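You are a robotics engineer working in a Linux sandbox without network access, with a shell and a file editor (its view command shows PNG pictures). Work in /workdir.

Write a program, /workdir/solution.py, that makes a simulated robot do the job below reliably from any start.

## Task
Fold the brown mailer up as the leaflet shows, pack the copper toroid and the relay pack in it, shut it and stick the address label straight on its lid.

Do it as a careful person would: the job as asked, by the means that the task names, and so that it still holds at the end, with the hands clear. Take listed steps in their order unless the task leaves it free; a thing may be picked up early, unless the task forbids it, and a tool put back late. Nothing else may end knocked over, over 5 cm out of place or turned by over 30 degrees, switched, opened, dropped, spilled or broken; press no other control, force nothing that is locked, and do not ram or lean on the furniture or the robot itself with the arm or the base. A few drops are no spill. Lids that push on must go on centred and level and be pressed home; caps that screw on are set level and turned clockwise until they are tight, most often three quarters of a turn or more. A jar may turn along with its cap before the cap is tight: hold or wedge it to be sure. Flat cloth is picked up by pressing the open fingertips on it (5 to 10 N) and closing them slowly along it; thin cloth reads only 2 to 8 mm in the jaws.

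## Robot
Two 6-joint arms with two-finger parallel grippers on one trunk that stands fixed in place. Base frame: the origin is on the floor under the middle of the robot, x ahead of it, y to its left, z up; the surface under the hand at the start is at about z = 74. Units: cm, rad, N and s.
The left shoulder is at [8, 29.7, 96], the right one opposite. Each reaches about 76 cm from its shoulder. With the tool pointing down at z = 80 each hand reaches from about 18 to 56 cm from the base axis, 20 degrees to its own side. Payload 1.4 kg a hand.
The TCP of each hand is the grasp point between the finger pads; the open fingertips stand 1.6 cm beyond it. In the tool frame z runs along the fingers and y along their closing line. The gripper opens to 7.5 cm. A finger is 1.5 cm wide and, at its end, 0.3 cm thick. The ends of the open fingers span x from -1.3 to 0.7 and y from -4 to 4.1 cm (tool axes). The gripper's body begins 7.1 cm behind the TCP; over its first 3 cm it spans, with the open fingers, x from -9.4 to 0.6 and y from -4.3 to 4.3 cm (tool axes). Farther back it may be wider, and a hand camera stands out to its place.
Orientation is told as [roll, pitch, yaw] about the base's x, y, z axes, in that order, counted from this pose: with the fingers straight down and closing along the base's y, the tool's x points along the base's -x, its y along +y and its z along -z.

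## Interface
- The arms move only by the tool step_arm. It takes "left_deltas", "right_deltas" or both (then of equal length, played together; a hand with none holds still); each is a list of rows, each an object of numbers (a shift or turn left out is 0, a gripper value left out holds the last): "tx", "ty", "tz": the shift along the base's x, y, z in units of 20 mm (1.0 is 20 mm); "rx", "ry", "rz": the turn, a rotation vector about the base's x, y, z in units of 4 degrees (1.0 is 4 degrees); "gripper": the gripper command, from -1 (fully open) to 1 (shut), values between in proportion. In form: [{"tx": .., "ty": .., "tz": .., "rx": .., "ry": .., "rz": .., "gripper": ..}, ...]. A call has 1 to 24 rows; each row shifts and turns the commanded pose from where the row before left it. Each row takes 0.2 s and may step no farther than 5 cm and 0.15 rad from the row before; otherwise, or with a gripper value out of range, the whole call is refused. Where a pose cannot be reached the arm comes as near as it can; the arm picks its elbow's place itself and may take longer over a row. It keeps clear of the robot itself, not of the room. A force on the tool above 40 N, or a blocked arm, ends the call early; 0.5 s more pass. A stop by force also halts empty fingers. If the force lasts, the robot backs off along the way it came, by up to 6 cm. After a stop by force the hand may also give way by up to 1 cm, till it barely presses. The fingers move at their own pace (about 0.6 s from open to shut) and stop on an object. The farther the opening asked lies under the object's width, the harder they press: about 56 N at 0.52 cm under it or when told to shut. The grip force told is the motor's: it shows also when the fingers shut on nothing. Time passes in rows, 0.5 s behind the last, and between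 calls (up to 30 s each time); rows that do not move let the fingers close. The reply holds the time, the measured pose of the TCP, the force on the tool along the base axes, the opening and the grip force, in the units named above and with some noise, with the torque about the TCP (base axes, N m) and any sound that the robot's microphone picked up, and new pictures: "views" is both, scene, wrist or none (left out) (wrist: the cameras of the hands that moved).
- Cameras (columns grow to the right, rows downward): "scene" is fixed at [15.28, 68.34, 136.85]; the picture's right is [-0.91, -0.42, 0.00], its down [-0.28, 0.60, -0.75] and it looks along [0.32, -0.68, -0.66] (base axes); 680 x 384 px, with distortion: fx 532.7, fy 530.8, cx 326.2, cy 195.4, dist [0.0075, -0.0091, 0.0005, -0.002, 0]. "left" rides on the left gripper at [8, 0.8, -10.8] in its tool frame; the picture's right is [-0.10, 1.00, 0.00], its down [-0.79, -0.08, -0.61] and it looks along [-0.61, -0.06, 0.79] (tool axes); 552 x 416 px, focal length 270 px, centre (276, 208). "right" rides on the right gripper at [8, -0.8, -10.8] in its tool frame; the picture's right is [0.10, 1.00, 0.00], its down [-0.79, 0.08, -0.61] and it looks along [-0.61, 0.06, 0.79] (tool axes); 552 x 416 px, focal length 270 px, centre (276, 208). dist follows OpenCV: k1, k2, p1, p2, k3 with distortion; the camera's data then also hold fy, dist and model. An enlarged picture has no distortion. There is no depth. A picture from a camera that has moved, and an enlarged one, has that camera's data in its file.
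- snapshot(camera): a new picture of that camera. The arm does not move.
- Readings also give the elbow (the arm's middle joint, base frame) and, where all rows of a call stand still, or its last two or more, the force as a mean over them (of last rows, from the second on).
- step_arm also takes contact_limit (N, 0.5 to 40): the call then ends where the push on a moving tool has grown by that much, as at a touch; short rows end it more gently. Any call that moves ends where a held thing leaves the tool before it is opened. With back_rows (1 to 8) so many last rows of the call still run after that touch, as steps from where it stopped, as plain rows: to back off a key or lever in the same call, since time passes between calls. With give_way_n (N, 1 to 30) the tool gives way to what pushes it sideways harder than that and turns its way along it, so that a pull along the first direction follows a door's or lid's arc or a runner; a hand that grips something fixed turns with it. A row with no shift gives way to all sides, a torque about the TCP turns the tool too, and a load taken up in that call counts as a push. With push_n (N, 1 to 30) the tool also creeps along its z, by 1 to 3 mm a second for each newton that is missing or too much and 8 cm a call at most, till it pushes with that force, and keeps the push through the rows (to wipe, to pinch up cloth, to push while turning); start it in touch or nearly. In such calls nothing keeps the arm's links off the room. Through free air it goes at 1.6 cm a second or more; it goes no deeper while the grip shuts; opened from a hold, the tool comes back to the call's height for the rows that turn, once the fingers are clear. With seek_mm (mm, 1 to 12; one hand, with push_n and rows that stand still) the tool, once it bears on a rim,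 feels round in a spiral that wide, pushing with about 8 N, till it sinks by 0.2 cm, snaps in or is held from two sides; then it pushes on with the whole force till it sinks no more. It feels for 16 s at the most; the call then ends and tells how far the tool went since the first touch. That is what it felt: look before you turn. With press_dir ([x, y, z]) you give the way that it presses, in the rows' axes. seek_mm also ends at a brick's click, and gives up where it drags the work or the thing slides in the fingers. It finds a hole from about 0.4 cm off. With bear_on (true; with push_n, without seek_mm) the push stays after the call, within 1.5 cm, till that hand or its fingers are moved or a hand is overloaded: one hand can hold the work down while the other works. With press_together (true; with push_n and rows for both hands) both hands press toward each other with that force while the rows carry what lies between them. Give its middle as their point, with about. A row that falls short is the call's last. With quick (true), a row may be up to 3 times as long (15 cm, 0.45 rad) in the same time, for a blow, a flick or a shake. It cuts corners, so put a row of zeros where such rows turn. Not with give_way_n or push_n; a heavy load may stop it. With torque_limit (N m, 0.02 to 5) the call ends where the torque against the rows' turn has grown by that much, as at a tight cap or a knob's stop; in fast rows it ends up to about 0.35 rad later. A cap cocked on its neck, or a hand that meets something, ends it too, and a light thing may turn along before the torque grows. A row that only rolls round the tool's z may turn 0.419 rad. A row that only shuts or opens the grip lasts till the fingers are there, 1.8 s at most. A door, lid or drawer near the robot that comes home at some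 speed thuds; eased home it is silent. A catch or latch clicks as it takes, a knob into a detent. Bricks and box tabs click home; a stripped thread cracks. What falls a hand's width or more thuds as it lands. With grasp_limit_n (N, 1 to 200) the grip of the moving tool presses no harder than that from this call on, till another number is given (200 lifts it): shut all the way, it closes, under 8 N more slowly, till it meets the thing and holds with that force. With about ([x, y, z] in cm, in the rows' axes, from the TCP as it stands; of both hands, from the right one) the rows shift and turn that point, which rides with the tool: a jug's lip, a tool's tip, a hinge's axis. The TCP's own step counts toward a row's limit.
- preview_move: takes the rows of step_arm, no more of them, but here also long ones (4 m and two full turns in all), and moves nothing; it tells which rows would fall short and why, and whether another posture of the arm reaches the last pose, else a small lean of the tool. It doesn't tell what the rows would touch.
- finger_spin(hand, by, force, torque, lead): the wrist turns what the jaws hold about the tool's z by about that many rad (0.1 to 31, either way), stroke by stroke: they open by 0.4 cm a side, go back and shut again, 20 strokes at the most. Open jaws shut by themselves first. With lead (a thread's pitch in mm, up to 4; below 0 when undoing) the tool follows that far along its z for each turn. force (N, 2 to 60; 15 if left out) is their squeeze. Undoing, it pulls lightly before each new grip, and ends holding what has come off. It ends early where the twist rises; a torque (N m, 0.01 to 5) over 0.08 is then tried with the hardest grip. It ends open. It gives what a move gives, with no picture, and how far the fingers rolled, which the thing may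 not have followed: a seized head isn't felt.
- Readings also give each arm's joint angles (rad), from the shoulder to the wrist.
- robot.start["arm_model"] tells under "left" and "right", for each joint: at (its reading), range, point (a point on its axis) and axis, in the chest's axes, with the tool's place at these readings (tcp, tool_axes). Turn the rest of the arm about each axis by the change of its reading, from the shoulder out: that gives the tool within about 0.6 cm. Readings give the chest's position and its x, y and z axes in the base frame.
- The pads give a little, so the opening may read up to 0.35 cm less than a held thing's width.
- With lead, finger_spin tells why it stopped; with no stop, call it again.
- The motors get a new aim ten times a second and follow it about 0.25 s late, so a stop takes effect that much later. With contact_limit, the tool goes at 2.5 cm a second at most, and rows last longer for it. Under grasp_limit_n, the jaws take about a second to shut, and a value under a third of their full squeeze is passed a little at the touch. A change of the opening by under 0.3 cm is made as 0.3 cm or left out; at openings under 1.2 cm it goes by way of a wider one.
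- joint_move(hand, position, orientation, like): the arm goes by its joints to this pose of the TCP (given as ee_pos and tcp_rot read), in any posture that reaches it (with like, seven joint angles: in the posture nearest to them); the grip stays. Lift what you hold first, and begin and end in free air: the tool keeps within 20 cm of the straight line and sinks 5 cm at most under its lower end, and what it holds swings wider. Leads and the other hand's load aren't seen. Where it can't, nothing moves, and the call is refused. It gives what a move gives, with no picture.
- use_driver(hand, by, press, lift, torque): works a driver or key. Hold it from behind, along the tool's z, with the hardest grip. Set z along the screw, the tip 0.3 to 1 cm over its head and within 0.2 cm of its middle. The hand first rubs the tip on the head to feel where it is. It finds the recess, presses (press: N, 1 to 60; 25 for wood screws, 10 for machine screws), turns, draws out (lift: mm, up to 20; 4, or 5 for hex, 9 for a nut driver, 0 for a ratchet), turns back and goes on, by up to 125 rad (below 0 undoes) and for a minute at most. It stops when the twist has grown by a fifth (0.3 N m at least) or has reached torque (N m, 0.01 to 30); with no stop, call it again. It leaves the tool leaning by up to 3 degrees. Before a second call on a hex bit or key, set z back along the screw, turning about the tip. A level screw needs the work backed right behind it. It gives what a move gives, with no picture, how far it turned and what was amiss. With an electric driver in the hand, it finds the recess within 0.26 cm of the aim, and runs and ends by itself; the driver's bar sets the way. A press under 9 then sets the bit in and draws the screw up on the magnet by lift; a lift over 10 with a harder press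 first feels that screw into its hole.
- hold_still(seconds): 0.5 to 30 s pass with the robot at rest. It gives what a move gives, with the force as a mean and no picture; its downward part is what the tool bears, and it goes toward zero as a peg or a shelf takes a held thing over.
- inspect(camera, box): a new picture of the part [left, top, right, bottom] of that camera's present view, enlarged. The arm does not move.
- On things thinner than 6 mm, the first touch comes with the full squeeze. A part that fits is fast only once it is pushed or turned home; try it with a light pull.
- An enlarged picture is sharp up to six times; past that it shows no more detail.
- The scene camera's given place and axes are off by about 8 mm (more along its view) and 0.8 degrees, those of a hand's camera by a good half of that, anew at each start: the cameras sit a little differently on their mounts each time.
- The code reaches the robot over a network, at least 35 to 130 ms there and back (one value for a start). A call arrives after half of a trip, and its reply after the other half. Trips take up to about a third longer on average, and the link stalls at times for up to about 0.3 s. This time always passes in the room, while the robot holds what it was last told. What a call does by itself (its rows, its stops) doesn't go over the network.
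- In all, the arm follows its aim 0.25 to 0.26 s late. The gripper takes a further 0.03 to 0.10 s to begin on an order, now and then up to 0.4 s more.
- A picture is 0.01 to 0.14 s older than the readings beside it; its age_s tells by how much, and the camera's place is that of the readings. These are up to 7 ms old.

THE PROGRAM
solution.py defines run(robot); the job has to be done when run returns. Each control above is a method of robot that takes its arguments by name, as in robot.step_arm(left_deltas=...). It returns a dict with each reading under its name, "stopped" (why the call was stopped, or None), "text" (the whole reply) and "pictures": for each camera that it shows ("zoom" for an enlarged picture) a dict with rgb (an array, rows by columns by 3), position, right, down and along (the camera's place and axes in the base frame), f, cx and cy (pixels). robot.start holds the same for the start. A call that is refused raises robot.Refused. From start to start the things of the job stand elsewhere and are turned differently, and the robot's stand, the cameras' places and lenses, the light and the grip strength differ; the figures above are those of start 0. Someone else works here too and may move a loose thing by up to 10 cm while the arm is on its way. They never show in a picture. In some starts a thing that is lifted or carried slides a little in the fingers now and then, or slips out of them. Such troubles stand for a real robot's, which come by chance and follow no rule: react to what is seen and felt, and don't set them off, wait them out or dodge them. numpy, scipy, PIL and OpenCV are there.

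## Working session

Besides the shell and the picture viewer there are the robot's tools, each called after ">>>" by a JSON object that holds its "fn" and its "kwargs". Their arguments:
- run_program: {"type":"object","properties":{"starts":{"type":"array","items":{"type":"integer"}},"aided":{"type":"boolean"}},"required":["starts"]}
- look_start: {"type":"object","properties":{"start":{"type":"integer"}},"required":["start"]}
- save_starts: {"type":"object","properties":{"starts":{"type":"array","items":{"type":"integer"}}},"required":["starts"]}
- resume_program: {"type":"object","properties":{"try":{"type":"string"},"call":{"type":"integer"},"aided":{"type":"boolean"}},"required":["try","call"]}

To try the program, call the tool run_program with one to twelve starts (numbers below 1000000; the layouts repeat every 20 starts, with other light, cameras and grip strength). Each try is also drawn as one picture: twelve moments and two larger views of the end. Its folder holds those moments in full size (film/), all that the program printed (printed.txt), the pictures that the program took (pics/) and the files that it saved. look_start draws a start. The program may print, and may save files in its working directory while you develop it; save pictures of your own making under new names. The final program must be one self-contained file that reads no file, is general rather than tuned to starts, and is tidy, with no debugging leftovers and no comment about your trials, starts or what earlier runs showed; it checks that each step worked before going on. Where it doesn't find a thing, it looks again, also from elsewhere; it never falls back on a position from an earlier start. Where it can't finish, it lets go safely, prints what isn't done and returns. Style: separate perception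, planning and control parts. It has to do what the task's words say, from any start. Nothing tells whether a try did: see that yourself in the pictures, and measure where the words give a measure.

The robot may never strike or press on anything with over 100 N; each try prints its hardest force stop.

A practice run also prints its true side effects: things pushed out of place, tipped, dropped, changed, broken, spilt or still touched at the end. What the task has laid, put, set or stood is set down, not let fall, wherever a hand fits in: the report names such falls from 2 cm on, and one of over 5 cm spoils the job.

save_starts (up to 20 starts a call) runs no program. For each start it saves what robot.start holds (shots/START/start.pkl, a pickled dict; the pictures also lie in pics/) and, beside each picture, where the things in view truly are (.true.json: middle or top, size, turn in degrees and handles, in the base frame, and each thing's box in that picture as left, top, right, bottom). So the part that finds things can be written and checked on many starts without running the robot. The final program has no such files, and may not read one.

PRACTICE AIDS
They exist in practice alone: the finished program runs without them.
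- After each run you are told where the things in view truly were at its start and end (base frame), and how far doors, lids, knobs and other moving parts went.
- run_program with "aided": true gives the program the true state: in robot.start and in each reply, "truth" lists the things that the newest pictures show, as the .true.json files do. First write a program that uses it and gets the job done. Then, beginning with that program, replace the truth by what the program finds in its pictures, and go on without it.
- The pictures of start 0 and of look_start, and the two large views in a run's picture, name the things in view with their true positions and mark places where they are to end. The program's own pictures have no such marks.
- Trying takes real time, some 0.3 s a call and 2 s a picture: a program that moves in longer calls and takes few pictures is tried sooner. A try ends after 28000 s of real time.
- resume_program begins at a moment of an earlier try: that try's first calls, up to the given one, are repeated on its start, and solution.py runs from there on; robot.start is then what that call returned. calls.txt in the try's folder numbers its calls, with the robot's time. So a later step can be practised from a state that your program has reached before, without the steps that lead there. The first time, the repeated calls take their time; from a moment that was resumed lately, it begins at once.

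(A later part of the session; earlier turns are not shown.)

```bash
cd /workdir && wc -l src/*.py exp/live.py && cat src/60_job.py
```

```text
   179 src/00_head.py
    91 src/10_mailer.py
   198 src/20_belief.py
   203 src/21_survey.py
   212 src/22_tracking.py
   141 src/30_reach.py
    95 src/32_routes.py
   217 src/35_strokes.py
   328 src/36_pushes.py
   151 src/37_places.py
   164 src/38_things.py
   213 src/40_control.py
   195 src/45_watching.py
   344 src/50_folding.py
   141 src/55_things.py
   183 src/60_job.py
   113 exp/live.py
  3168 total
# ---------------------------------------------------------------- the job


class Job:
    """Decides from the state of things what is to be done next."""

    MOST_TRIES = 6

    def __init__(self, robot):
        self.rig = Rig(robot)
        self.belief, self.room = self.rig.belief, self.rig.room
        self.watcher = Watcher(self.rig)
        self.bench = Bench(self.rig, self.watcher)
        self.handling = Handling(self.bench)
        self.tries, self.done, self.parked, self.home = collections.Counter(), set(), set(), BEST_PLACE

    def angle(self, name):
        return deg(self.belief.angles[name])

    def short(self, name, wanted, enough):
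        """Whether a panel needs more folding; after some tries a smaller angle will do."""
        return self.angle(name) < (wanted if self.tries[name] < 3 else enough)

    def next_task(self):
        """The next task's name, what does it, and the hinges that it may move; None when all is done."""
        open_sides = [side for side in ("right", "left") if side + " outer" not in self.watcher.locked]
        if "calibration" not in self.done:
            return "calibration", self.calibrate, []
        if "clearing" not in self.done:
            return "clearing", self.clear_the_way, []
        if len(open_sides) == 2 and self.short("front", 62, 55):
            return "front", self.fold_front, ["front"]
        if len(open_sides) == 2 and ("back" not in self.done or self.angle("back") < 50):
            return "back", self.fold_back, ["back", "lid"]
        for side, end in [(side, "back") for side in open_sides] + [(side, "front") for side in open_sides[::-1]]:
            name = f"{side} {end} ear"
            if self.short(name, 82, 77):
                return name, functools.partial(self.fold_ear, side, end), [end, name]
        if open_sides and self.angle("back") < (81 if self.tries["uprighting"] < 2 else 0):
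            return "uprighting", self.upright_back, ["back"]
        for side in open_sides:
            return side + " roll", functools.partial(self.roll, side), family(side + " outer") + ["back"]
        for item in ITEMS:
            if item.name not in self.done:
                return item.name, functools.partial(self.pack, item), []
        if self.angle("lid") < 40:
            for side in ("right", "left"):
                if self.short(side + " wing", 82, 79):
                    return side + " wing", functools.partial(self.fold_wing, side), ["lid", side + " wing"]
            if self.short("tuck", 50, 42):
                return "tuck", self.fold_tuck, ["lid", "tuck"]
        if self.angle("lid") < 85:
            return "lid", self.shut, ["lid", "tuck"]
        if "label" not in self.done:
            return "label", self.stick_label, ["lid"]
        return None

    def work(self):
        """Carries out one task after the other, and looks after each what it has achieved."""
        while (task := self.next_task()) is not None:
            name, action, hinges = task
            self.tries[name] += 1
            if self.tries[name] > self.MOST_TRIES + 4 * (name in ("front", "back")):
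                raise Trouble(f"{name}: it did not work out in several tries")
            try:
                action()
                self.bench.release(*HANDS)
            except Trouble as trouble:
                print(f"{name}: {trouble}")
                self.bench.back_off()
            self.watcher.observe(hinges)

    def prepare(self, planner):
        """A planner's plan for the mailer where it lies; first moves it if there is none, or if it lies awkwardly."""
        goal = None
        for moves in range(10):
            box = self.belief.box
            plan, cost = planner(box), awkwardness(box, self.home)
            if plan is not None and (cost < 4 or moves > 4):
                return plan
            goal = best_frame(self.room, self.home, self.belief.angles, planner) if goal is None else goal
            if plan is not None and (goal is None or cost < awkwardness(goal, self.home) + 4):
                return planner(box)
            if goal is None:
                break
            self.move(goal)
        raise Trouble("there is no room for the hands")

    def stroke(self, ways, name):
        """The first of some ways to work on a panel that there is room for, once the mailer lies well."""
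        return self.prepare(lambda frame: fitting(self.room, frame, ways(self.belief.angles), self.belief.angles, name))

    def move(self, goal):
        box, angles = self.belief.box, self.belief.angles
        if self.angle("front") < 55 or self.angle("lid") > 80:
            self.bench.slide(Slide(self.room, plan_slide(self.room, box, goal, angles), angles))
        else:
            self.bench.carry(plan_carry(self.room, box, goal, angles))
            self.bench.release(*HANDS)
        self.watcher.observe(["front"] * (self.angle("front") > 5))

    def calibrate(self):
        self.watcher.calibrate()
        self.done.add("calibration")

    def clear_the_way(self):
        """Chooses where the mailer is to be folded, and moves an item that is in the way or hard to reach from there."""
        self.home, covered, in_the_way = plan_layout(self.room, self.belief.box, self.watcher.places)
        for item in in_the_way:
            planner = functools.partial(plan_parking, self.room, item, kept_clear=covered)
            if item not in self.parked and planner(self.watcher.places[item]) is not None:
                self.handling.transfer(item, planner, False)
                return self.parked.add(item)
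        self.done.add("clearing")

    def fold_front(self):
        fold, *pinch = self.stroke(front_wall_raisings, "front").chosen
        self.bench.pinch(*pinch) if pinch else self.bench.fold_over(fold)

    def fold_back(self):
        wall = self.angle("back")
        if wall < 14:
            self.bench.raise_back_wall(*self.stroke(back_wall_raisings, "back").chosen)
        elif wall < 58:
            self.bench.push(self.stroke(lambda angles: back_wall_pushes(angles, wall, 132), "back"))
        else:
            self.bench.push(self.stroke(wall_creases, "back"), 20)
            self.done.add("back")

    def fold_ear(self, side, end):
        if end == "back":
            self.bench.push(self.stroke(functools.partial(back_ear_pushes, side), side + " back ear"), 2)
        else:
            self.bench.swing(self.stroke(functools.partial(front_ear_swings, side), side + " front ear"), 2)

    def upright_back(self):
        self.bench.push(self.stroke(back_wall_uprightings, "back"), 10)

    def roll(self, side):
        self.bench.roll(self.stroke(functools.partial(roll_pushes, side), side + " outer"))

    def pack(self, item):
        planner = lambda place, box: plan_packing(self.room, item, place, box, self.belief.angles)
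        if item not in self.watcher.places:
            self.watcher.search_item(item)
        self.prepare(lambda box: planner(self.watcher.places[item], box))
        self.handling.transfer(item, lambda place: planner(place, self.belief.box), True)
        self.watcher.forget_item(item)
        inside = self.watcher.contents()
        self.done = self.done - {other.name for other in ITEMS} | {other.name for other in inside}

    def fold_wing(self, side):
        self.bench.swing(self.stroke(functools.partial(wing_swings, side), side + " wing"), 25)

    def fold_tuck(self):
        self.bench.swing(self.stroke(tuck_swings, "tuck"), 25)

    def shut(self):
        self.bench.shut(self.stroke(shuttings, "tuck"))

    def stick_label(self):
        self.watcher.find_label_again()
        takers = [peel for peel in peels() if peel.can_take(self.room, self.watcher.label)]
        plan = self.prepare(lambda box: next((peel for peel in takers if peel.can_lay(self.room, box, self.belief.angles)), None))
        self.handling.peel(plan)
        self.handling.lay(plan)
        label = self.watcher.label_on_lid()
        self.done.add("label")
        self.handling.smooth(label)


def run(robot):
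    job = Job(robot)
    try:
        job.watcher.find_mounts()
        job.watcher.survey()
        job.work()
        print("The mailer is folded, packed, shut and labelled.")
    except Trouble as trouble:
        print(f"Not done: {trouble}")
        job.bench.back_off()
    with contextlib.suppress(Trouble):
        job.rig.travel(**{hand: rest_pose(hand) for hand in HANDS})
```

```bash
cd /workdir && cat exp/live.py exp/p2.py exp/r1.py o.sh && ./o.sh 122_start10 | tail -40
```

```text
import pickle,time,os,traceback
np.set_printoptions(precision=2,suppress=True,linewidth=200)
AL=lambda n:n.replace(' wall top',' top').replace(' lid wing',' wing').replace(' wall','').replace(' flap','')
AB=lambda n:''.join(w[0] for w in n.replace('wing','g').split()) if ' ' in n else n
FR=lambda f:None if f is None else np.r_[f[:2,3],deg(yaw_of(f))].round(1)
T0=time.time()
import builtins
def print(*a,**k):
    with open("out.txt","a") as f: builtins.print(*a,file=f)
class Spy:
    def __init__(s,robot,n=0): s.r=robot; s.n=n; s.start=robot.start; s.Refused=robot.Refused; s.truth={}; s.fresh={}; s.t=0; s.eat(robot.start)
    def eat(s,r):
        s.fresh.update({t['name'].replace('brown mailer ',''):t for t in (r.get('truth') or [])}); s.truth.update(s.fresh); s.t=r.get('time',s.t)
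    def __getattr__(s,name):
        def f(**k):
            s.n+=1; r=getattr(s.r,name)(**k)
            if name not in('snapshot','inspect'): s.fresh={}
            s.eat(r)
            if 'left_ee_pos' in r and name!='snapshot':
                open('log.txt','a').write('%d %.1f %s '%(s.n,r['time'],''.join(h[0]+str(len(k[h+'_deltas'])) for h in HANDS if h+'_deltas' in k) or name)+' | '.join('%s w%.2f f%s'%(r[h+'_ee_pos'],r[h+'_grip_width'],r[h+'_wrist_force']) for h in HANDS)+'\n')
            for l in r['text'].split('\n'):
                if name not in('inspect','snapshot') and l.strip() and not l.startswith(('time','left_','right_','chest','truth','picture','stops so far','left joints','right joints')): print('   [%d] %s'%(s.n,l[:110]))
            return r
        return f
def overlay(belief,p,name,polys=()):
    im=cv2.cvtColor(p.rgb,cv2.COLOR_RGB2BGR).copy(); poses=Model(belief.box,belief.angles).poses
    for c in [apply(t,c[3]) for t,c in zip(poses,PANELS.values())]+list(polys):
        cv2.polylines(im,[np.clip(p.project(c)*16,-1e5,1e5).astype('i4')],True,(0,255,0),1,cv2.LINE_AA,4)
    cv2.imwrite(name+'.jpg',im)
def compare(w,tag):
    fr=w.rig.robot.fresh; T={AL(n):t['now'] for n,t in fr.items() if 'now' in t}; m=fr.get('brown mailer'); A=w.belief.angles; b=FR(w.belief.box)
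    s='  %s[%d] box %s'%(tag,w.rig.robot.n,b)
    if m: s+=' err %s%s'%(np.r_[b[:2]-m['centre'][:2],(b[2]-m['yaw']+180)%360-180].round(1),' TILT %s'%m['tilt'] if m['tilt'] else '')
    if T: s+=' '+' '.join('%s=%d/%d%s'%(AB(n),T[n],deg(A[n]),'!!'*int(abs(T[n]-deg(A[n]))>5)) for n in HINGES if n in T and (abs(T[n]-deg(A[n]))>2.5 or (tag=='obs' and abs(T[n])>3 and n not in w.locked)))
    else: s+=' '+' '.join('%s=%d'%(AB(n),deg(A[n])) for n in HINGES if tag=='obs' and abs(A[n])>.05 and n not in w.locked)
    print(s,flush=True)
def keep(w,pics,before,tag,**more):
    n=w.rig.robot.n
    pickle.dump(dict(pics=[{k:v for k,v in p.__dict__.items() if k not in('smooth','warmth','colours')} for p in pics],mean=before.mean,cov=before.cov,truth=dict(w.rig.robot.fresh),**more),open('k%03d_%s.pkl'%(n,tag),'wb'))
    for p in pics: overlay(w.belief,p,'s%03d_%s_%s'%(n,tag,p.source))
def hook(cls,name):
    def deco(f):
        old=getattr(cls,name); setattr(cls,name,lambda s,*a,**k:f(old,s,*a,**k))
    return deco
PICS=[]; PEEK=set()
@hook(Rig,'picture')
def _(old,s,*a):
    p=old(s,*a); PICS.append(p); return p
@hook(Watcher,'look')
def _(old,s,*hands):
    PICS.clear(); b=s.belief.copy()
    try: old(s,*hands)
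    finally: compare(s,'look'); keep(s,PICS,b,'look')
@hook(Watcher,'observe')
def _(old,s,hinges=()):
    PICS.clear(); b=s.belief.copy(); old(s,hinges); compare(s,'obs'); keep(s,PICS,b,'obs',hinges=hinges,locked=set(s.locked))
@hook(Watcher,'survey')
def _(old,s):
    PICS.clear()
    try: old(s)
    finally: keep(s,PICS,s.belief,'survey')
    compare(s,'survey'); print('   edge',s.table.edge,'label',FR(s.label),[(i.name,FR(f)) for i,f in s.places.items()])
@hook(Watcher,'sight_item')
def _(old,s,item,hand):
    PICS.clear(); r=old(s,item,hand); t=s.rig.robot.fresh.get(item.name,{}); print('  item',item.name,r,FR(s.places[item]),t.get('centre'),t.get('yaw')); keep(s,PICS,s.belief,'item'); return r
@hook(Watcher,'contents')
def _(old,s):
    PICS.clear(); r=old(s); fr=s.rig.robot.fresh; print('  contents',[i.name for i in r],[(apply(inv(s.belief.box),fr[i.name]['centre']),fr[i.name]['tilt']) for i in ITEMS if i.name in fr]); keep(s,PICS,s.belief,'contents'); return r
@hook(Watcher,'sight_label')
def _(old,s,hand,frame,ranging=False):
    PICS.clear(); r=old(s,hand,frame,ranging); t=s.rig.robot.fresh.get('address label',{})
    print('  label',hand,None if r is None else np.r_[r[:3,3],deg(yaw_of(r))],t.get('centre'),t.get('yaw'),t.get('tilt')); keep(s,PICS,s.belief,'label',frame=frame)
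    for p in PICS: overlay(s.belief,p,'s%03d_label_%s'%(s.rig.robot.n,p.source),[apply(frame if r is None else r,LABEL_HALF*np.array([[1,1,0],[1,-1,0],[-1,-1,0],[-1,1,0]]))])
    return r
def snap(w,tag):
    p=w.close_up('scene',apply(w.belief.box,np.array([(u,v,z) for u in(-16,16) for v in(-9,12) for z in(0,12)])))
    if p is not None: cv2.imwrite('s%03d_%s.jpg'%(w.rig.robot.n,tag.replace(' ','_')),p.rgb[...,::-1])
    return ' '.join('%s=%d'%(AB(AL(n)),t['now']) for n,t in w.rig.robot.fresh.items() if 'now' in t and abs(t['now'])>3 and AL(n) not in w.locked)
def note(s,tag,hand,**v):
    a=s.arms[hand]; B=inv(s.belief.box); r=s.rig.reply
    print('     %s[%d] %s tip %s w %.2f f %s'%(tag,s.rig.robot.n,hand[0],apply(B@a.tool,FINGERTIP).round(1),a.opening,r[hand+'_wrist_force']),' '.join('%s %s'%(k,np.round(x,1)) for k,x in v.items()),snap(s.watcher,tag) if tag in PEEK else '',flush=True)
Bench.note=note
@hook(Bench,'back_off')
def _(old,s):
    print('     trouble:',snap(s.watcher,'trouble'),[l.name for l in traceback.extract_tb(__import__('sys').exc_info()[2])][1:]); old(s)
@hook(Job,'move')
def _(old,s,goal):
    print('  move',FR(s.belief.box),'->',FR(goal)); old(s,goal)
def save(job,name):
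    rig,w=job.rig,job.watcher
    pickle.dump(dict(n=rig.robot.n,start={k:v for k,v in rig.robot.start.items()},mean=job.belief.mean,cov=job.belief.cov,reply={k:v for k,v in rig.reply.items() if k!='pictures'},
      arms={h:{k:v for k,v in a.__dict__.items() if k not in('belief','kinematics')} for h,a in rig.arms.items()},table=w.table.__dict__,places={i.name:f for i,f in w.places.items()},label=w.label,locked=w.locked,
      job={k:v for k,v in job.__dict__.items() if k not in('rig','belief','room','watcher','bench','handling')}),open(name,'wb'))
def restore(robot,path):
    st=pickle.load(open(path,'rb')); spy=Spy(robot,st['n']); spy.start=st['start']; job=Job(spy); w=job.watcher
    job.belief.mean,job.belief.cov=st['mean'],st['cov']; job.rig.reply=st['reply']; job.__dict__.update(st['job'])
    for h,a in job.rig.arms.items(): a.__dict__.update(st['arms'][h])
    tb=Table.__new__(Table); tb.__dict__.update(st['table']); job.room.things['table']=tb; w.note_label(st['label']); w.locked=st['locked']
    for i in ITEMS:
        if i.name in st['places']: w.note_item(i,st['places'][i.name])
    return job
STOP=[]
@hook(Job,'next_task')
def _(old,s):
    t=old(s); save(s,'cp%03d.pkl'%s.rig.robot.n); print('TASK',t and t[0],'call',s.rig.robot.n,'t %.0f'%s.rig.robot.t,'real %.0f cpu %.0f'%(time.time()-T0,time.process_time()),flush=True)
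    return None if t and t[0] in STOP else t
real_run=run
def run(robot): real_run(Spy(robot))
def resume(robot,tr,n,retry=True):
    job=restore(robot,'/workdir/runs/%s/cp%03d.pkl'%(tr,n))
    try: job.work(); print('DONE')
    except Trouble as t: print('Not done:',t); job.bench.back_off()
    job.rig.travel(**{h:rest_pose(h) for h in HANDS})
START=int(os.getcwd().split('start')[-1])
if START%2: Pinch.PACE=rad(4.5)
STOP+=['right back ear']
PEEK|={'set down','gripped','pushed','wedged','leaned','led','pressed','laid','left'}
def run(robot): resume(robot,'119_start34',514)
#!/bin/bash
# usage: o.sh try [from-pattern]
f=runs/$1/out.txt
if [ -n "$2" ]; then sed -n "/$2/,\$p" $f; else cat $f; fi | sed -E 's/ (lt|li|rt|ri)=[0-9]+\/[0-9]+(!!)?//g' | cut -c1-${W:-170}
  look[30] box [  24.4  -16.4 -122.4] err [-1.1  0.2 -0.4] 
  look[32] box [  24.4  -16.4 -122.5] err [-1.1  0.2 -0.5] 
  look[34] box [  24.3  -16.3 -122.6] err [-1.2  0.3 -0.6] 
  look[36] box [  24.3  -16.3 -122.5] err [-1.2  0.3 -0.5] 
  look[38] box [  24.4  -16.3 -122.5] err [-1.1  0.3 -0.5] 
  obs[42] box [  24.5  -16.2 -122.4] err [-1.   0.4 -0.4] 
TASK clearing call 42 t 56 real 51 cpu 5
  item relay pack True [23.4  3.8 35.1] [24.9, 3.9, 74.8] 35.0
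   [48] left hand out of reach, approached as far as the arm can: row 4 (row 4: the arm would meet the robot's body; s
clearing: a move fell short
     trouble:  ['clear_the_way', 'transfer', 'go', 'play', 'send']
  obs[54] box [  24.5  -16.2 -122.4] err [-1.   0.4 -0.4] 
TASK clearing call 54 t 74 real 66 cpu 7
  item copper toroid True [47.4 11.5  0. ] [48.3, 11.3, 74.8] 145.0
clearing: a finger came down on the copper toroid
     trouble:  ['clear_the_way', 'transfer']
  obs[69] box [  24.5  -16.2 -122.4] err [-1.   0.4 -0.4] 
TASK clearing call 69 t 93 real 82 cpu 10
  item copper toroid True [47.4 11.5  0. ] [48.3, 11.3, 74.8] 145.0
clearing: a finger came down on the copper toroid
     trouble:  ['clear_the_way', 'transfer']
  obs[84] box [  24.5  -16.2 -122.4] err [-1.   0.4 -0.4] 
TASK clearing call 84 t 112 real 97 cpu 12
  item copper toroid True [47.4 11.6  0. ] [48.3, 11.3, 74.8] 145.0
clearing: a finger came down on the copper toroid
     trouble:  ['clear_the_way', 'transfer']
  obs[99] box [  24.5  -16.2 -122.4] err [-1.   0.4 -0.4] 
TASK clearing call 99 t 131 real 111 cpu 15
  item copper toroid True [47.4 11.5  0. ] [48.3, 11.3, 74.8] 145.0
clearing: a finger came down on the copper toroid
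     trouble:  ['clear_the_way', 'transfer']
  obs[114] box [  24.5  -16.2 -122.4] err [-1.   0.4 -0.4] 
TASK clearing call 114 t 150 real 125 cpu 17
  item copper toroid True [47.4 11.5  0. ] [48.3, 11.3, 74.8] 145.0
clearing: a finger came down on the copper toroid
     trouble:  ['clear_the_way', 'transfer']
  obs[129] box [  24.5  -16.2 -122.4] err [-1.   0.4 -0.4] 
TASK clearing call 129 t 169 real 139 cpu 19
Not done: clearing: it did not work out in several tries
     trouble:  ['work']
```

```bash
cd /workdir && cat src/55_things.py src/38_things.py
```

```text
# ---------------------------------------------------------------- control: the items and the label


class Handling:
    """Moves the items, and brings the label from its feeder to the lid."""

    ITEM_GRIP = 20  # N

    def __init__(self, bench):
        self.bench, self.rig, self.watcher = bench, bench.rig, bench.watcher
        self.belief, self.room, self.arms = bench.belief, bench.room, bench.arms

    def reach_item(self, item, planner):
        """Brings a hand over an item, wherever it is by then; returns the plan for its transfer."""
        for _ in range(4):
            planned = self.watcher.places[item]
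            plan = planner(planned)
            if plan is None:
                raise Trouble(f"no room to move the {item.name}")
            self.rig.travel({plan.hand: OPEN}, **{plan.hand: plan.approach, OTHER[plan.hand]: rest_pose(OTHER[plan.hand])})
            self.rig.settle(plan.hand, within=0.25, tries=2)
            if not self.watcher.sight_item(item, plan.hand):
                self.watcher.search_item(item)
                continue
            frame = min((self.watcher.places[item] @ level(0, 0, turn, 0) for turn in (0, math.pi)), key=lambda f: gap(f, planned)[1])
            if gap(frame, planned)[0] < 1.5 and gap(frame, planned)[1] < rad(12):
                plan.aim(frame)
                return plan
        raise Trouble(f"the {item.name} did not stay where it was seen")

    def holds(self, plan):
        return self.arms[plan.hand].opening > min(plan.width, 4.2) - 1.2

    def transfer(self, item, planner, into_box):
        """Picks an item up and sets it down as a planner tells."""
        plan = self.reach_item(item, planner)
        hand, box = plan.hand, self.belief.box
        self.rig.go(speed=1.6, **{hand: plan.taking @ pose(-2.8 * Z)})
        self.rig.settle(hand, within=0.12, tries=3)
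        self.rig.go(speed=0.8, **{hand: plan.taking})
        if (self.arms[hand].tool - plan.taking)[2, 3] > 0.9:
            raise Trouble(f"a finger came down on the {item.name}")
        self.rig.grip(hand, 0, self.ITEM_GRIP)
        self.bench.note("taken", hand)
        try:
            if abs(self.arms[hand].opening - plan.width) > 0.8:
                raise Trouble(f"the fingers missed the {item.name}")
            self.carry(plan, [raised(plan.taking, 1)] + plan.way)
            if into_box:
                self.watcher.look(hand)
                plan.target = self.belief.box @ inv(box) @ plan.target
            self.carry(plan, [plan.above(plan.height)] * 2)
            self.rig.settle(hand, within=0.15, tries=2)
            self.carry(plan, [plan.above(z) for z in np.r_[np.arange(plan.height - 1.2, 1, -1.2), 0.8, 0.4, 0.1, -0.1]])
        except Trouble:
            self.put_down(plan)
            self.watcher.search_item(item)
            raise
        self.bench.note("set down", hand)
        self.let_item_go(plan, plan.above(0))
        self.watcher.note_item(item, plan.result)

    def carry(self, plan, tools):
        self.rig.play({plan.hand: [Step(tool) for tool in tools]})
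        if not self.holds(plan):
            raise Trouble(f"the {plan.item.name} slipped from the fingers")

    def put_down(self, plan):
        """Ends a transfer early: lowers what the hand still holds until it rests, and lets go."""
        tool = self.arms[plan.hand].goal
        if self.holds(plan):
            lowest = raised(tool, plan.taking[2, 3] - tool[2, 3])
            with contextlib.suppress(Trouble):
                self.rig.play({plan.hand: self.rig.line(tool, lowest, 1)}, contact_limit=12)
        self.let_item_go(plan, self.arms[plan.hand].goal)

    def let_item_go(self, plan, tool):
        self.rig.grip(plan.hand, min(plan.width + plan.PLAY, OPEN))
        self.rig.play({plan.hand: [Step(tool @ pose(-Z * back)) for back in np.r_[0.4, np.arange(1, plan.height + 2, 1.5)]]})

    def peel(self, plan):
        """Takes the label off its feeder."""
        hand, arm = plan.hand, self.arms[plan.hand]
        self.rig.travel({hand: plan.OPENING}, **{hand: self.watcher.label @ plan.viewing})
        self.rig.settle(hand, within=0.15, tries=2)
        self.belief.hand_moved(hand)
        label = self.watcher.sight_label(hand, self.watcher.label, ranging=True)
        if label is None or gap(label, self.watcher.label)[0] > 2:
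            raise Trouble("the label is not where it was")
        self.bench.note("label", hand, label=np.r_[label[:3, 3], deg(yaw_of(label))])
        self.rig.go(speed=1.2, **{hand: label @ plan.approach})
        self.rig.settle(hand, within=0.08)
        self.rig.go(speed=0.6, **{hand: label @ plan.grip})
        self.rig.settle(hand, within=0.08, tries=3)
        self.bench.play(label, **{hand: [Step(plan.grip, 0)] * 5})
        self.bench.note("pinched", hand)
        for way in (1, -1, 1):
            self.bench.play(label, **{hand: [Step(tool) for tool in plan.loosening(way)]})
            lag = np.linalg.norm(apply(arm.goal, FINGERTIP) - apply(arm.tool, FINGERTIP))
            self.bench.note("loosened", hand, lag=lag)
            if lag < 0.45:
                break
        self.bench.play(label, **{hand: [Step(tool) for tool in plan.lifting]})
        self.bench.note("lifted", hand)

    def lay(self, plan):
        """Lays the label that a hand holds on the lid, and draws that hand out while the other presses it on."""
        hand, holder, arm = plan.hand, OTHER[plan.hand], self.arms[plan.hand]
        place = lambda: self.belief.box @ LABEL_PLACE
        self.rig.travel(**{hand: place() @ raised(plan.grip, 6), holder: self.watcher.over_lid(holder)})
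        self.watcher.look(holder)
        self.rig.go(speed=1.2, **{hand: place() @ raised(plan.grip, 1.6)})
        self.rig.settle(hand, within=0.1)
        seen = self.watcher.sight_label(holder, raised(place(), 1.6))
        if seen is None:
            raise Trouble("the fingers did not get the label")
        frame = pose(-1.6 * Z) @ raised(place(), 1.6) @ inv(seen) @ raised(place(), 1.6)
        self.bench.note("hovering", hand, off=np.r_[(inv(place()) @ seen)[:3, 3], deg(yaw_of(inv(place()) @ seen))])
        self.rig.go(speed=0.5, **{hand: frame @ raised(plan.grip, 1.6)})
        self.rig.settle(hand, within=0.08)
        self.rig.go(speed=0.3, rest=1, **{hand: frame @ plan.laying})
        self.bench.note("laid", hand)
        self.rig.travel({holder: 0}, **{holder: self.belief.box @ plan.hold.approach})
        self.rig.settle(holder, within=0.15, tries=2)
        self.bench.play(self.belief.box, **{holder: plan.hold.taking()})
        self.bench.holding[holder] = (self.belief.box, plan.hold)
        self.bench.play(frame, **{hand: [Step(plan.laying, 0.5)] + [Step(plan.leaving[0], 1.0)] * 3 + [Step(tool, 1.0) for tool in plan.leaving]})
        self.bench.note("left", hand)
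        self.bench.release(holder)
        self.belief.nudged(0.4, 2)

    def smooth(self, label):
        """Presses the label on at its corners and sides."""
        box = self.belief.box
        for hand, side in SIDES.items():
            spots = [apply(inv(box) @ label, vec(side * u, v, 0))[:2] for u, v in ((0.9, -1.9), (3.2, -1.9), (3.2, 1.8), (0.9, 0.6))]
            holds = [next((hold for hold in lid_presses(hand, box, spot, 9)
                           if self.room.allows(hand, [Step(hold.tool, 0, hold.force).within(box)], None)), None) for spot in spots]
            for index, hold in enumerate(filter(None, holds)):
                self.rig.travel({hand: 0}, **{hand: box @ hold.approach, **({} if index else {OTHER[hand]: rest_pose(OTHER[hand])})})
                self.bench.play(box, **{hand: hold.taking() + hold.leaving()})
# ---------------------------------------------------------------- planning: moving the items and the label

FINGERTIP = vec(0, 0, TIP)


def glide(room, hand, start, end):
    """Tool poses up to the last of two, with the fingertips on a straight line and the wrist turning within its range."""
    (first, last), tips = room.postures(hand, [start, end]).q, [apply(tool, FINGERTIP) for tool in (start, end)]
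    count = math.ceil(max(np.linalg.norm(tips[1] - tips[0]) / 1.8, np.abs(last - first).max() / 0.08, 1))
    return [placed(room.kinematics[hand].chain(first + share * (last - first))[0][:3, :3], tips[0] + share * (tips[1] - tips[0]),
                   FINGERTIP) for share in np.arange(1, count) / count] + [end]


class Transfer:
    """Takes an item by its sides and sets it down elsewhere. In its frames x points to the camera's side."""

    LOW, HIGH = 2.6, 7.8  # heights at which it passes over the other item, and over the mailer's walls
    PLAY = 0.6  # by which the fingers open to let go

    def __init__(self, hand, item, frame, turn, lean):
        self.hand, self.item, self.turn = hand, item, level(0, 0, rad(turn), 0)
        self.width = 2 * item.half[int(turn % 180 == 0)]
        axes = aimed(Z + X * math.tan(rad(lean)), X)
        centred = placed(axes, np.zeros(3), (-0.15, 0, TIP - 0.6))
        self.grip = raised(centred, 0.2 - apply(centred, tip_corner(axes, -Z))[2])
        self.aim(frame)

    def aim(self, frame):
        self.taking = frame @ self.turn @ self.grip
        self.approach = self.taking @ pose(-7.5 * Z)

    def can_take(self, room, card):
        return room.allows(self.hand, [Step(tool, OPEN) for tool in (self.approach, blend(self.approach, self.taking, 0.5), self.taking)], card)

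    def above(self, height):
        return self.target @ pose(height * Z) @ self.grip

    def can_bring(self, room, card, target, gate=None):
        """Whether it can be set down in a frame, passing high over a gate if one is given; plans the way."""
        self.target, self.height = target, self.LOW if gate is None else self.HIGH
        stroke = [Step(self.above(0) @ pose(-Z * back), self.width + self.PLAY) for back in (0, self.height + 1)]
        if not room.allows(self.hand, stroke, card):
            return False
        corners = [raised(self.taking, self.LOW), self.above(self.height)]
        if gate is not None:
            over = pose(gate - target[:3, 3]) @ self.above(0)
            corners[1:1] = [raised(over, self.LOW), raised(over, self.height)]
        self.way = corners[:1] + [tool for a, b in zip(corners, corners[1:]) for tool in glide(room, self.hand, a, b)]
        hull = np.vstack([apply(tool @ inv(self.turn @ self.grip), self.item.hull) for tool in self.way])
        if min(thing.distance(hull).min() for thing in room.things.values()) < 0.4 or (len(card) and cKDTree(card).query(hull)[0].min() < 0.8):
            return False
        return room.allows(self.hand, [Step(tool, self.width) for tool in self.way[::2] + [self.above(self.height / 2)]], card)

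    @property
    def result(self):
        """The item's pose afterwards."""
        frame = self.target @ inv(self.turn)
        return level(*frame[:2, 3], 0 if self.item.round else yaw_of(frame))


def takings(room, item, frame, card, leans, turns=()):
    """The ways to take an item that there is room for, the preferred ones first."""
    for hand in HANDS:
        toward = room.kinematics[hand].points[0] - frame[:3, 3]
        facing = lambda turn: abs(wrap(yaw_of(frame) + rad(turn) - math.atan2(toward[1], toward[0])))
        for group in ([range(0, 360, 30)] if item.round else [(0, 180), turns]):
            for lean in leans:
                ways = (Transfer(hand, item, frame, turn, lean) for turn in sorted(group, key=facing)[:5])
                yield from (way for way in ways if way.can_take(room, card))


PACKED_AT = {RELAY: -3.1, TOROID: 3.4}


def plan_packing(room, item, frame, box, angles):
    """A transfer of an item into the open mailer, or None. The hand leans away from the lid; lid and walls may give a little."""
    card = standing_card(box, [{**angles, "front": rad(83), "back": rad(85), "lid": min(angles["lid"], 0) - rad(3)}])
    room, lean = room.without(item.name), rad(12)
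    for way in takings(room, item, frame, card, (14, 24, 33)):
        side = SIDES[way.hand]
        target = box @ pose((PACKED_AT[item], 1.0, CARD + way.width / 2 * math.sin(lean)), rot(X * lean) @ rot(Z * math.pi * (side < 0)))
        if way.can_bring(room, card, target, apply(box, vec(16.5 * side, -1.5, CARD))):
            return way
    return None


def parking_spots(room, near, kept_clear):
    """Free spots on the left of the table that lie apart from some points, the better ones first."""
    spots = np.array([(x, y, TABLE_Z) for x in np.arange(max(room.things["table"].edge + 6, 26), 53, 3) for y in np.arange(24, 47, 2.75)])
    spots = spots[np.min([thing.distance(spots) for thing in room.things.values()], 0) > 6.5]
    apart = cKDTree(kept_clear).query(spots)[0]
    cost = -3 * np.minimum(apart, 12) + 0.1 * np.linalg.norm(spots - near, axis=1) + 0.3 * np.linalg.norm(spots[:, :2] - [36, 36], axis=1)
    return spots[np.argsort(cost)]


def plan_parking(room, item, frame, kept_clear):
    """A transfer of an item to a spot that is out of the way and easy to reach, or None."""
    room, card = room.without(item.name), np.zeros((0, 3))
    spots = parking_spots(room, frame[:3, 3], kept_clear)[:8]
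    for way in itertools.islice(takings(room, item, frame, card, (8, 20, 32, 42, 52), (90, 270)), 12):
        for spot in spots:
            for bearing in (180, 150, 210, 120, 240) if way.width < 5 else (110, 250, 90, 270):
                if way.can_bring(room, card, level(*spot[:2], rad(bearing))):
                    return way
    return None


def plan_layout(room, box, places):
    """The best frame for folding the flat blank, the points that it covers there and on its way, and the items that
    have to be moved first."""
    bare, flat = room.without(*(item.name for item in places)), dict.fromkeys(HINGES, 0.0)
    walled = {**flat, **{name: rad(88) for name in HINGES if name in ("front", "back") or name.endswith("ear")}}
    rolled = {**walled, **{name: rad(90) for side in SIDES for name in family(side + " outer")}}
    home = best_frame(bare, BEST_PLACE, walled, lambda frame: fitting(bare, frame, both_rolls(walled), walled, "left outer"))
    home = BEST_PLACE if home is None else home
    first = best_frame(bare, home, flat, lambda frame: fitting(bare, frame, front_wall_raisings(flat), flat, "front"))
    path = plan_slide(bare, box, home if first is None else first, flat)
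    worked, passed = (np.vstack([apply(frame, BLANK[::3]) for frame in frames]) for frames in ([home, path[-1]], path))
    apart = lambda place, points: np.linalg.norm(points - place[:3, 3], axis=1).min()
    return home, np.vstack([worked, passed]), [item for item, place in places.items() if apart(place, worked) < 8
                                               or apart(place, passed) < 5.5 or plan_packing(room, item, place, home, rolled) is None]


LABEL_PLACE = pose((1.2, 0.15, HEIGHT + CARD))  # on the shut lid


class Peel:
    """Takes the label by its free edge. Poses are in the label's frame."""

    OPENING = 2.6

    def __init__(self, hand, camera, slant, pitch):
        self.hand, self.axes = hand, rot(X * rad(-pitch)) @ rot(Z * rad(slant)) @ aimed(-Y, camera * X)
        self.grip = self.tool(0, -1.75, 0)
        self.approach = self.grip @ pose(-3.2 * Z)
        self.viewing = raised(self.grip @ pose(-6.5 * Z), 1.5)
        self.camera, self.laying = camera, self.tool(0, -1.75, 0.2, 3)
        self.lifting = [self.tool(0, -1.75 - back, up) for back, up in ((0.2, 0.6), (0.6, 1.4), (1.3, 2.4), (3, 3.4), (5, 4))]
        self.leaving = [self.tool(0, -1.75 - back, 0.55 + 0.3 * back, 3) for back in np.arange(0, 4.1, 0.3)] + [self.tool(0, -7, 4, 3)]

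    def tool(self, along, inward, up, dip=0):
        return placed(rot(X * rad(-dip)) @ self.axes, vec(along, inward, up), FINGERTIP)

    def loosening(self, way):
        """Poses that pull the label sideways until its glue lets go."""
        return [self.tool(way * self.camera * along, -1.75, 0.2) for along in (0.3, 0.6, 0.9, 1.2, 1.5, 1.8, 2.1, 2.4, 2.4)]

    def can_take(self, room, label):
        tools = [self.viewing, self.approach, self.grip, self.loosening(1)[-1], self.loosening(-1)[-1], self.lifting[-1]]
        return room.allows(self.hand, [Step(label @ tool, self.OPENING) for tool in tools], None)

    def can_lay(self, room, box, angles):
        """Whether both hands have room at the lid; chooses the pose of the one that presses the label on."""
        stroke = [Step(LABEL_PLACE @ tool, 1.0) for tool in (raised(self.grip, 3), self.grip, self.leaving[0], self.leaving[-1])]
        if not room.allows(self.hand, [step.within(box) for step in stroke], None):
            return False
        holder = OTHER[self.hand]
        spot = apply(LABEL_PLACE, vec(2.3 * SIDES[holder], 1.2, 0))[:2]
        self.hold = choose_hold(room, holder, box, lid_presses(holder, box, spot, 13), stroke, [angles])
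        return self.hold is not None


def peels():
    return [Peel("right", camera, slant, pitch) for pitch in (25, 35, 45) for slant in (0, 22, -22, 45, -45) for camera in (1, -1)]
```

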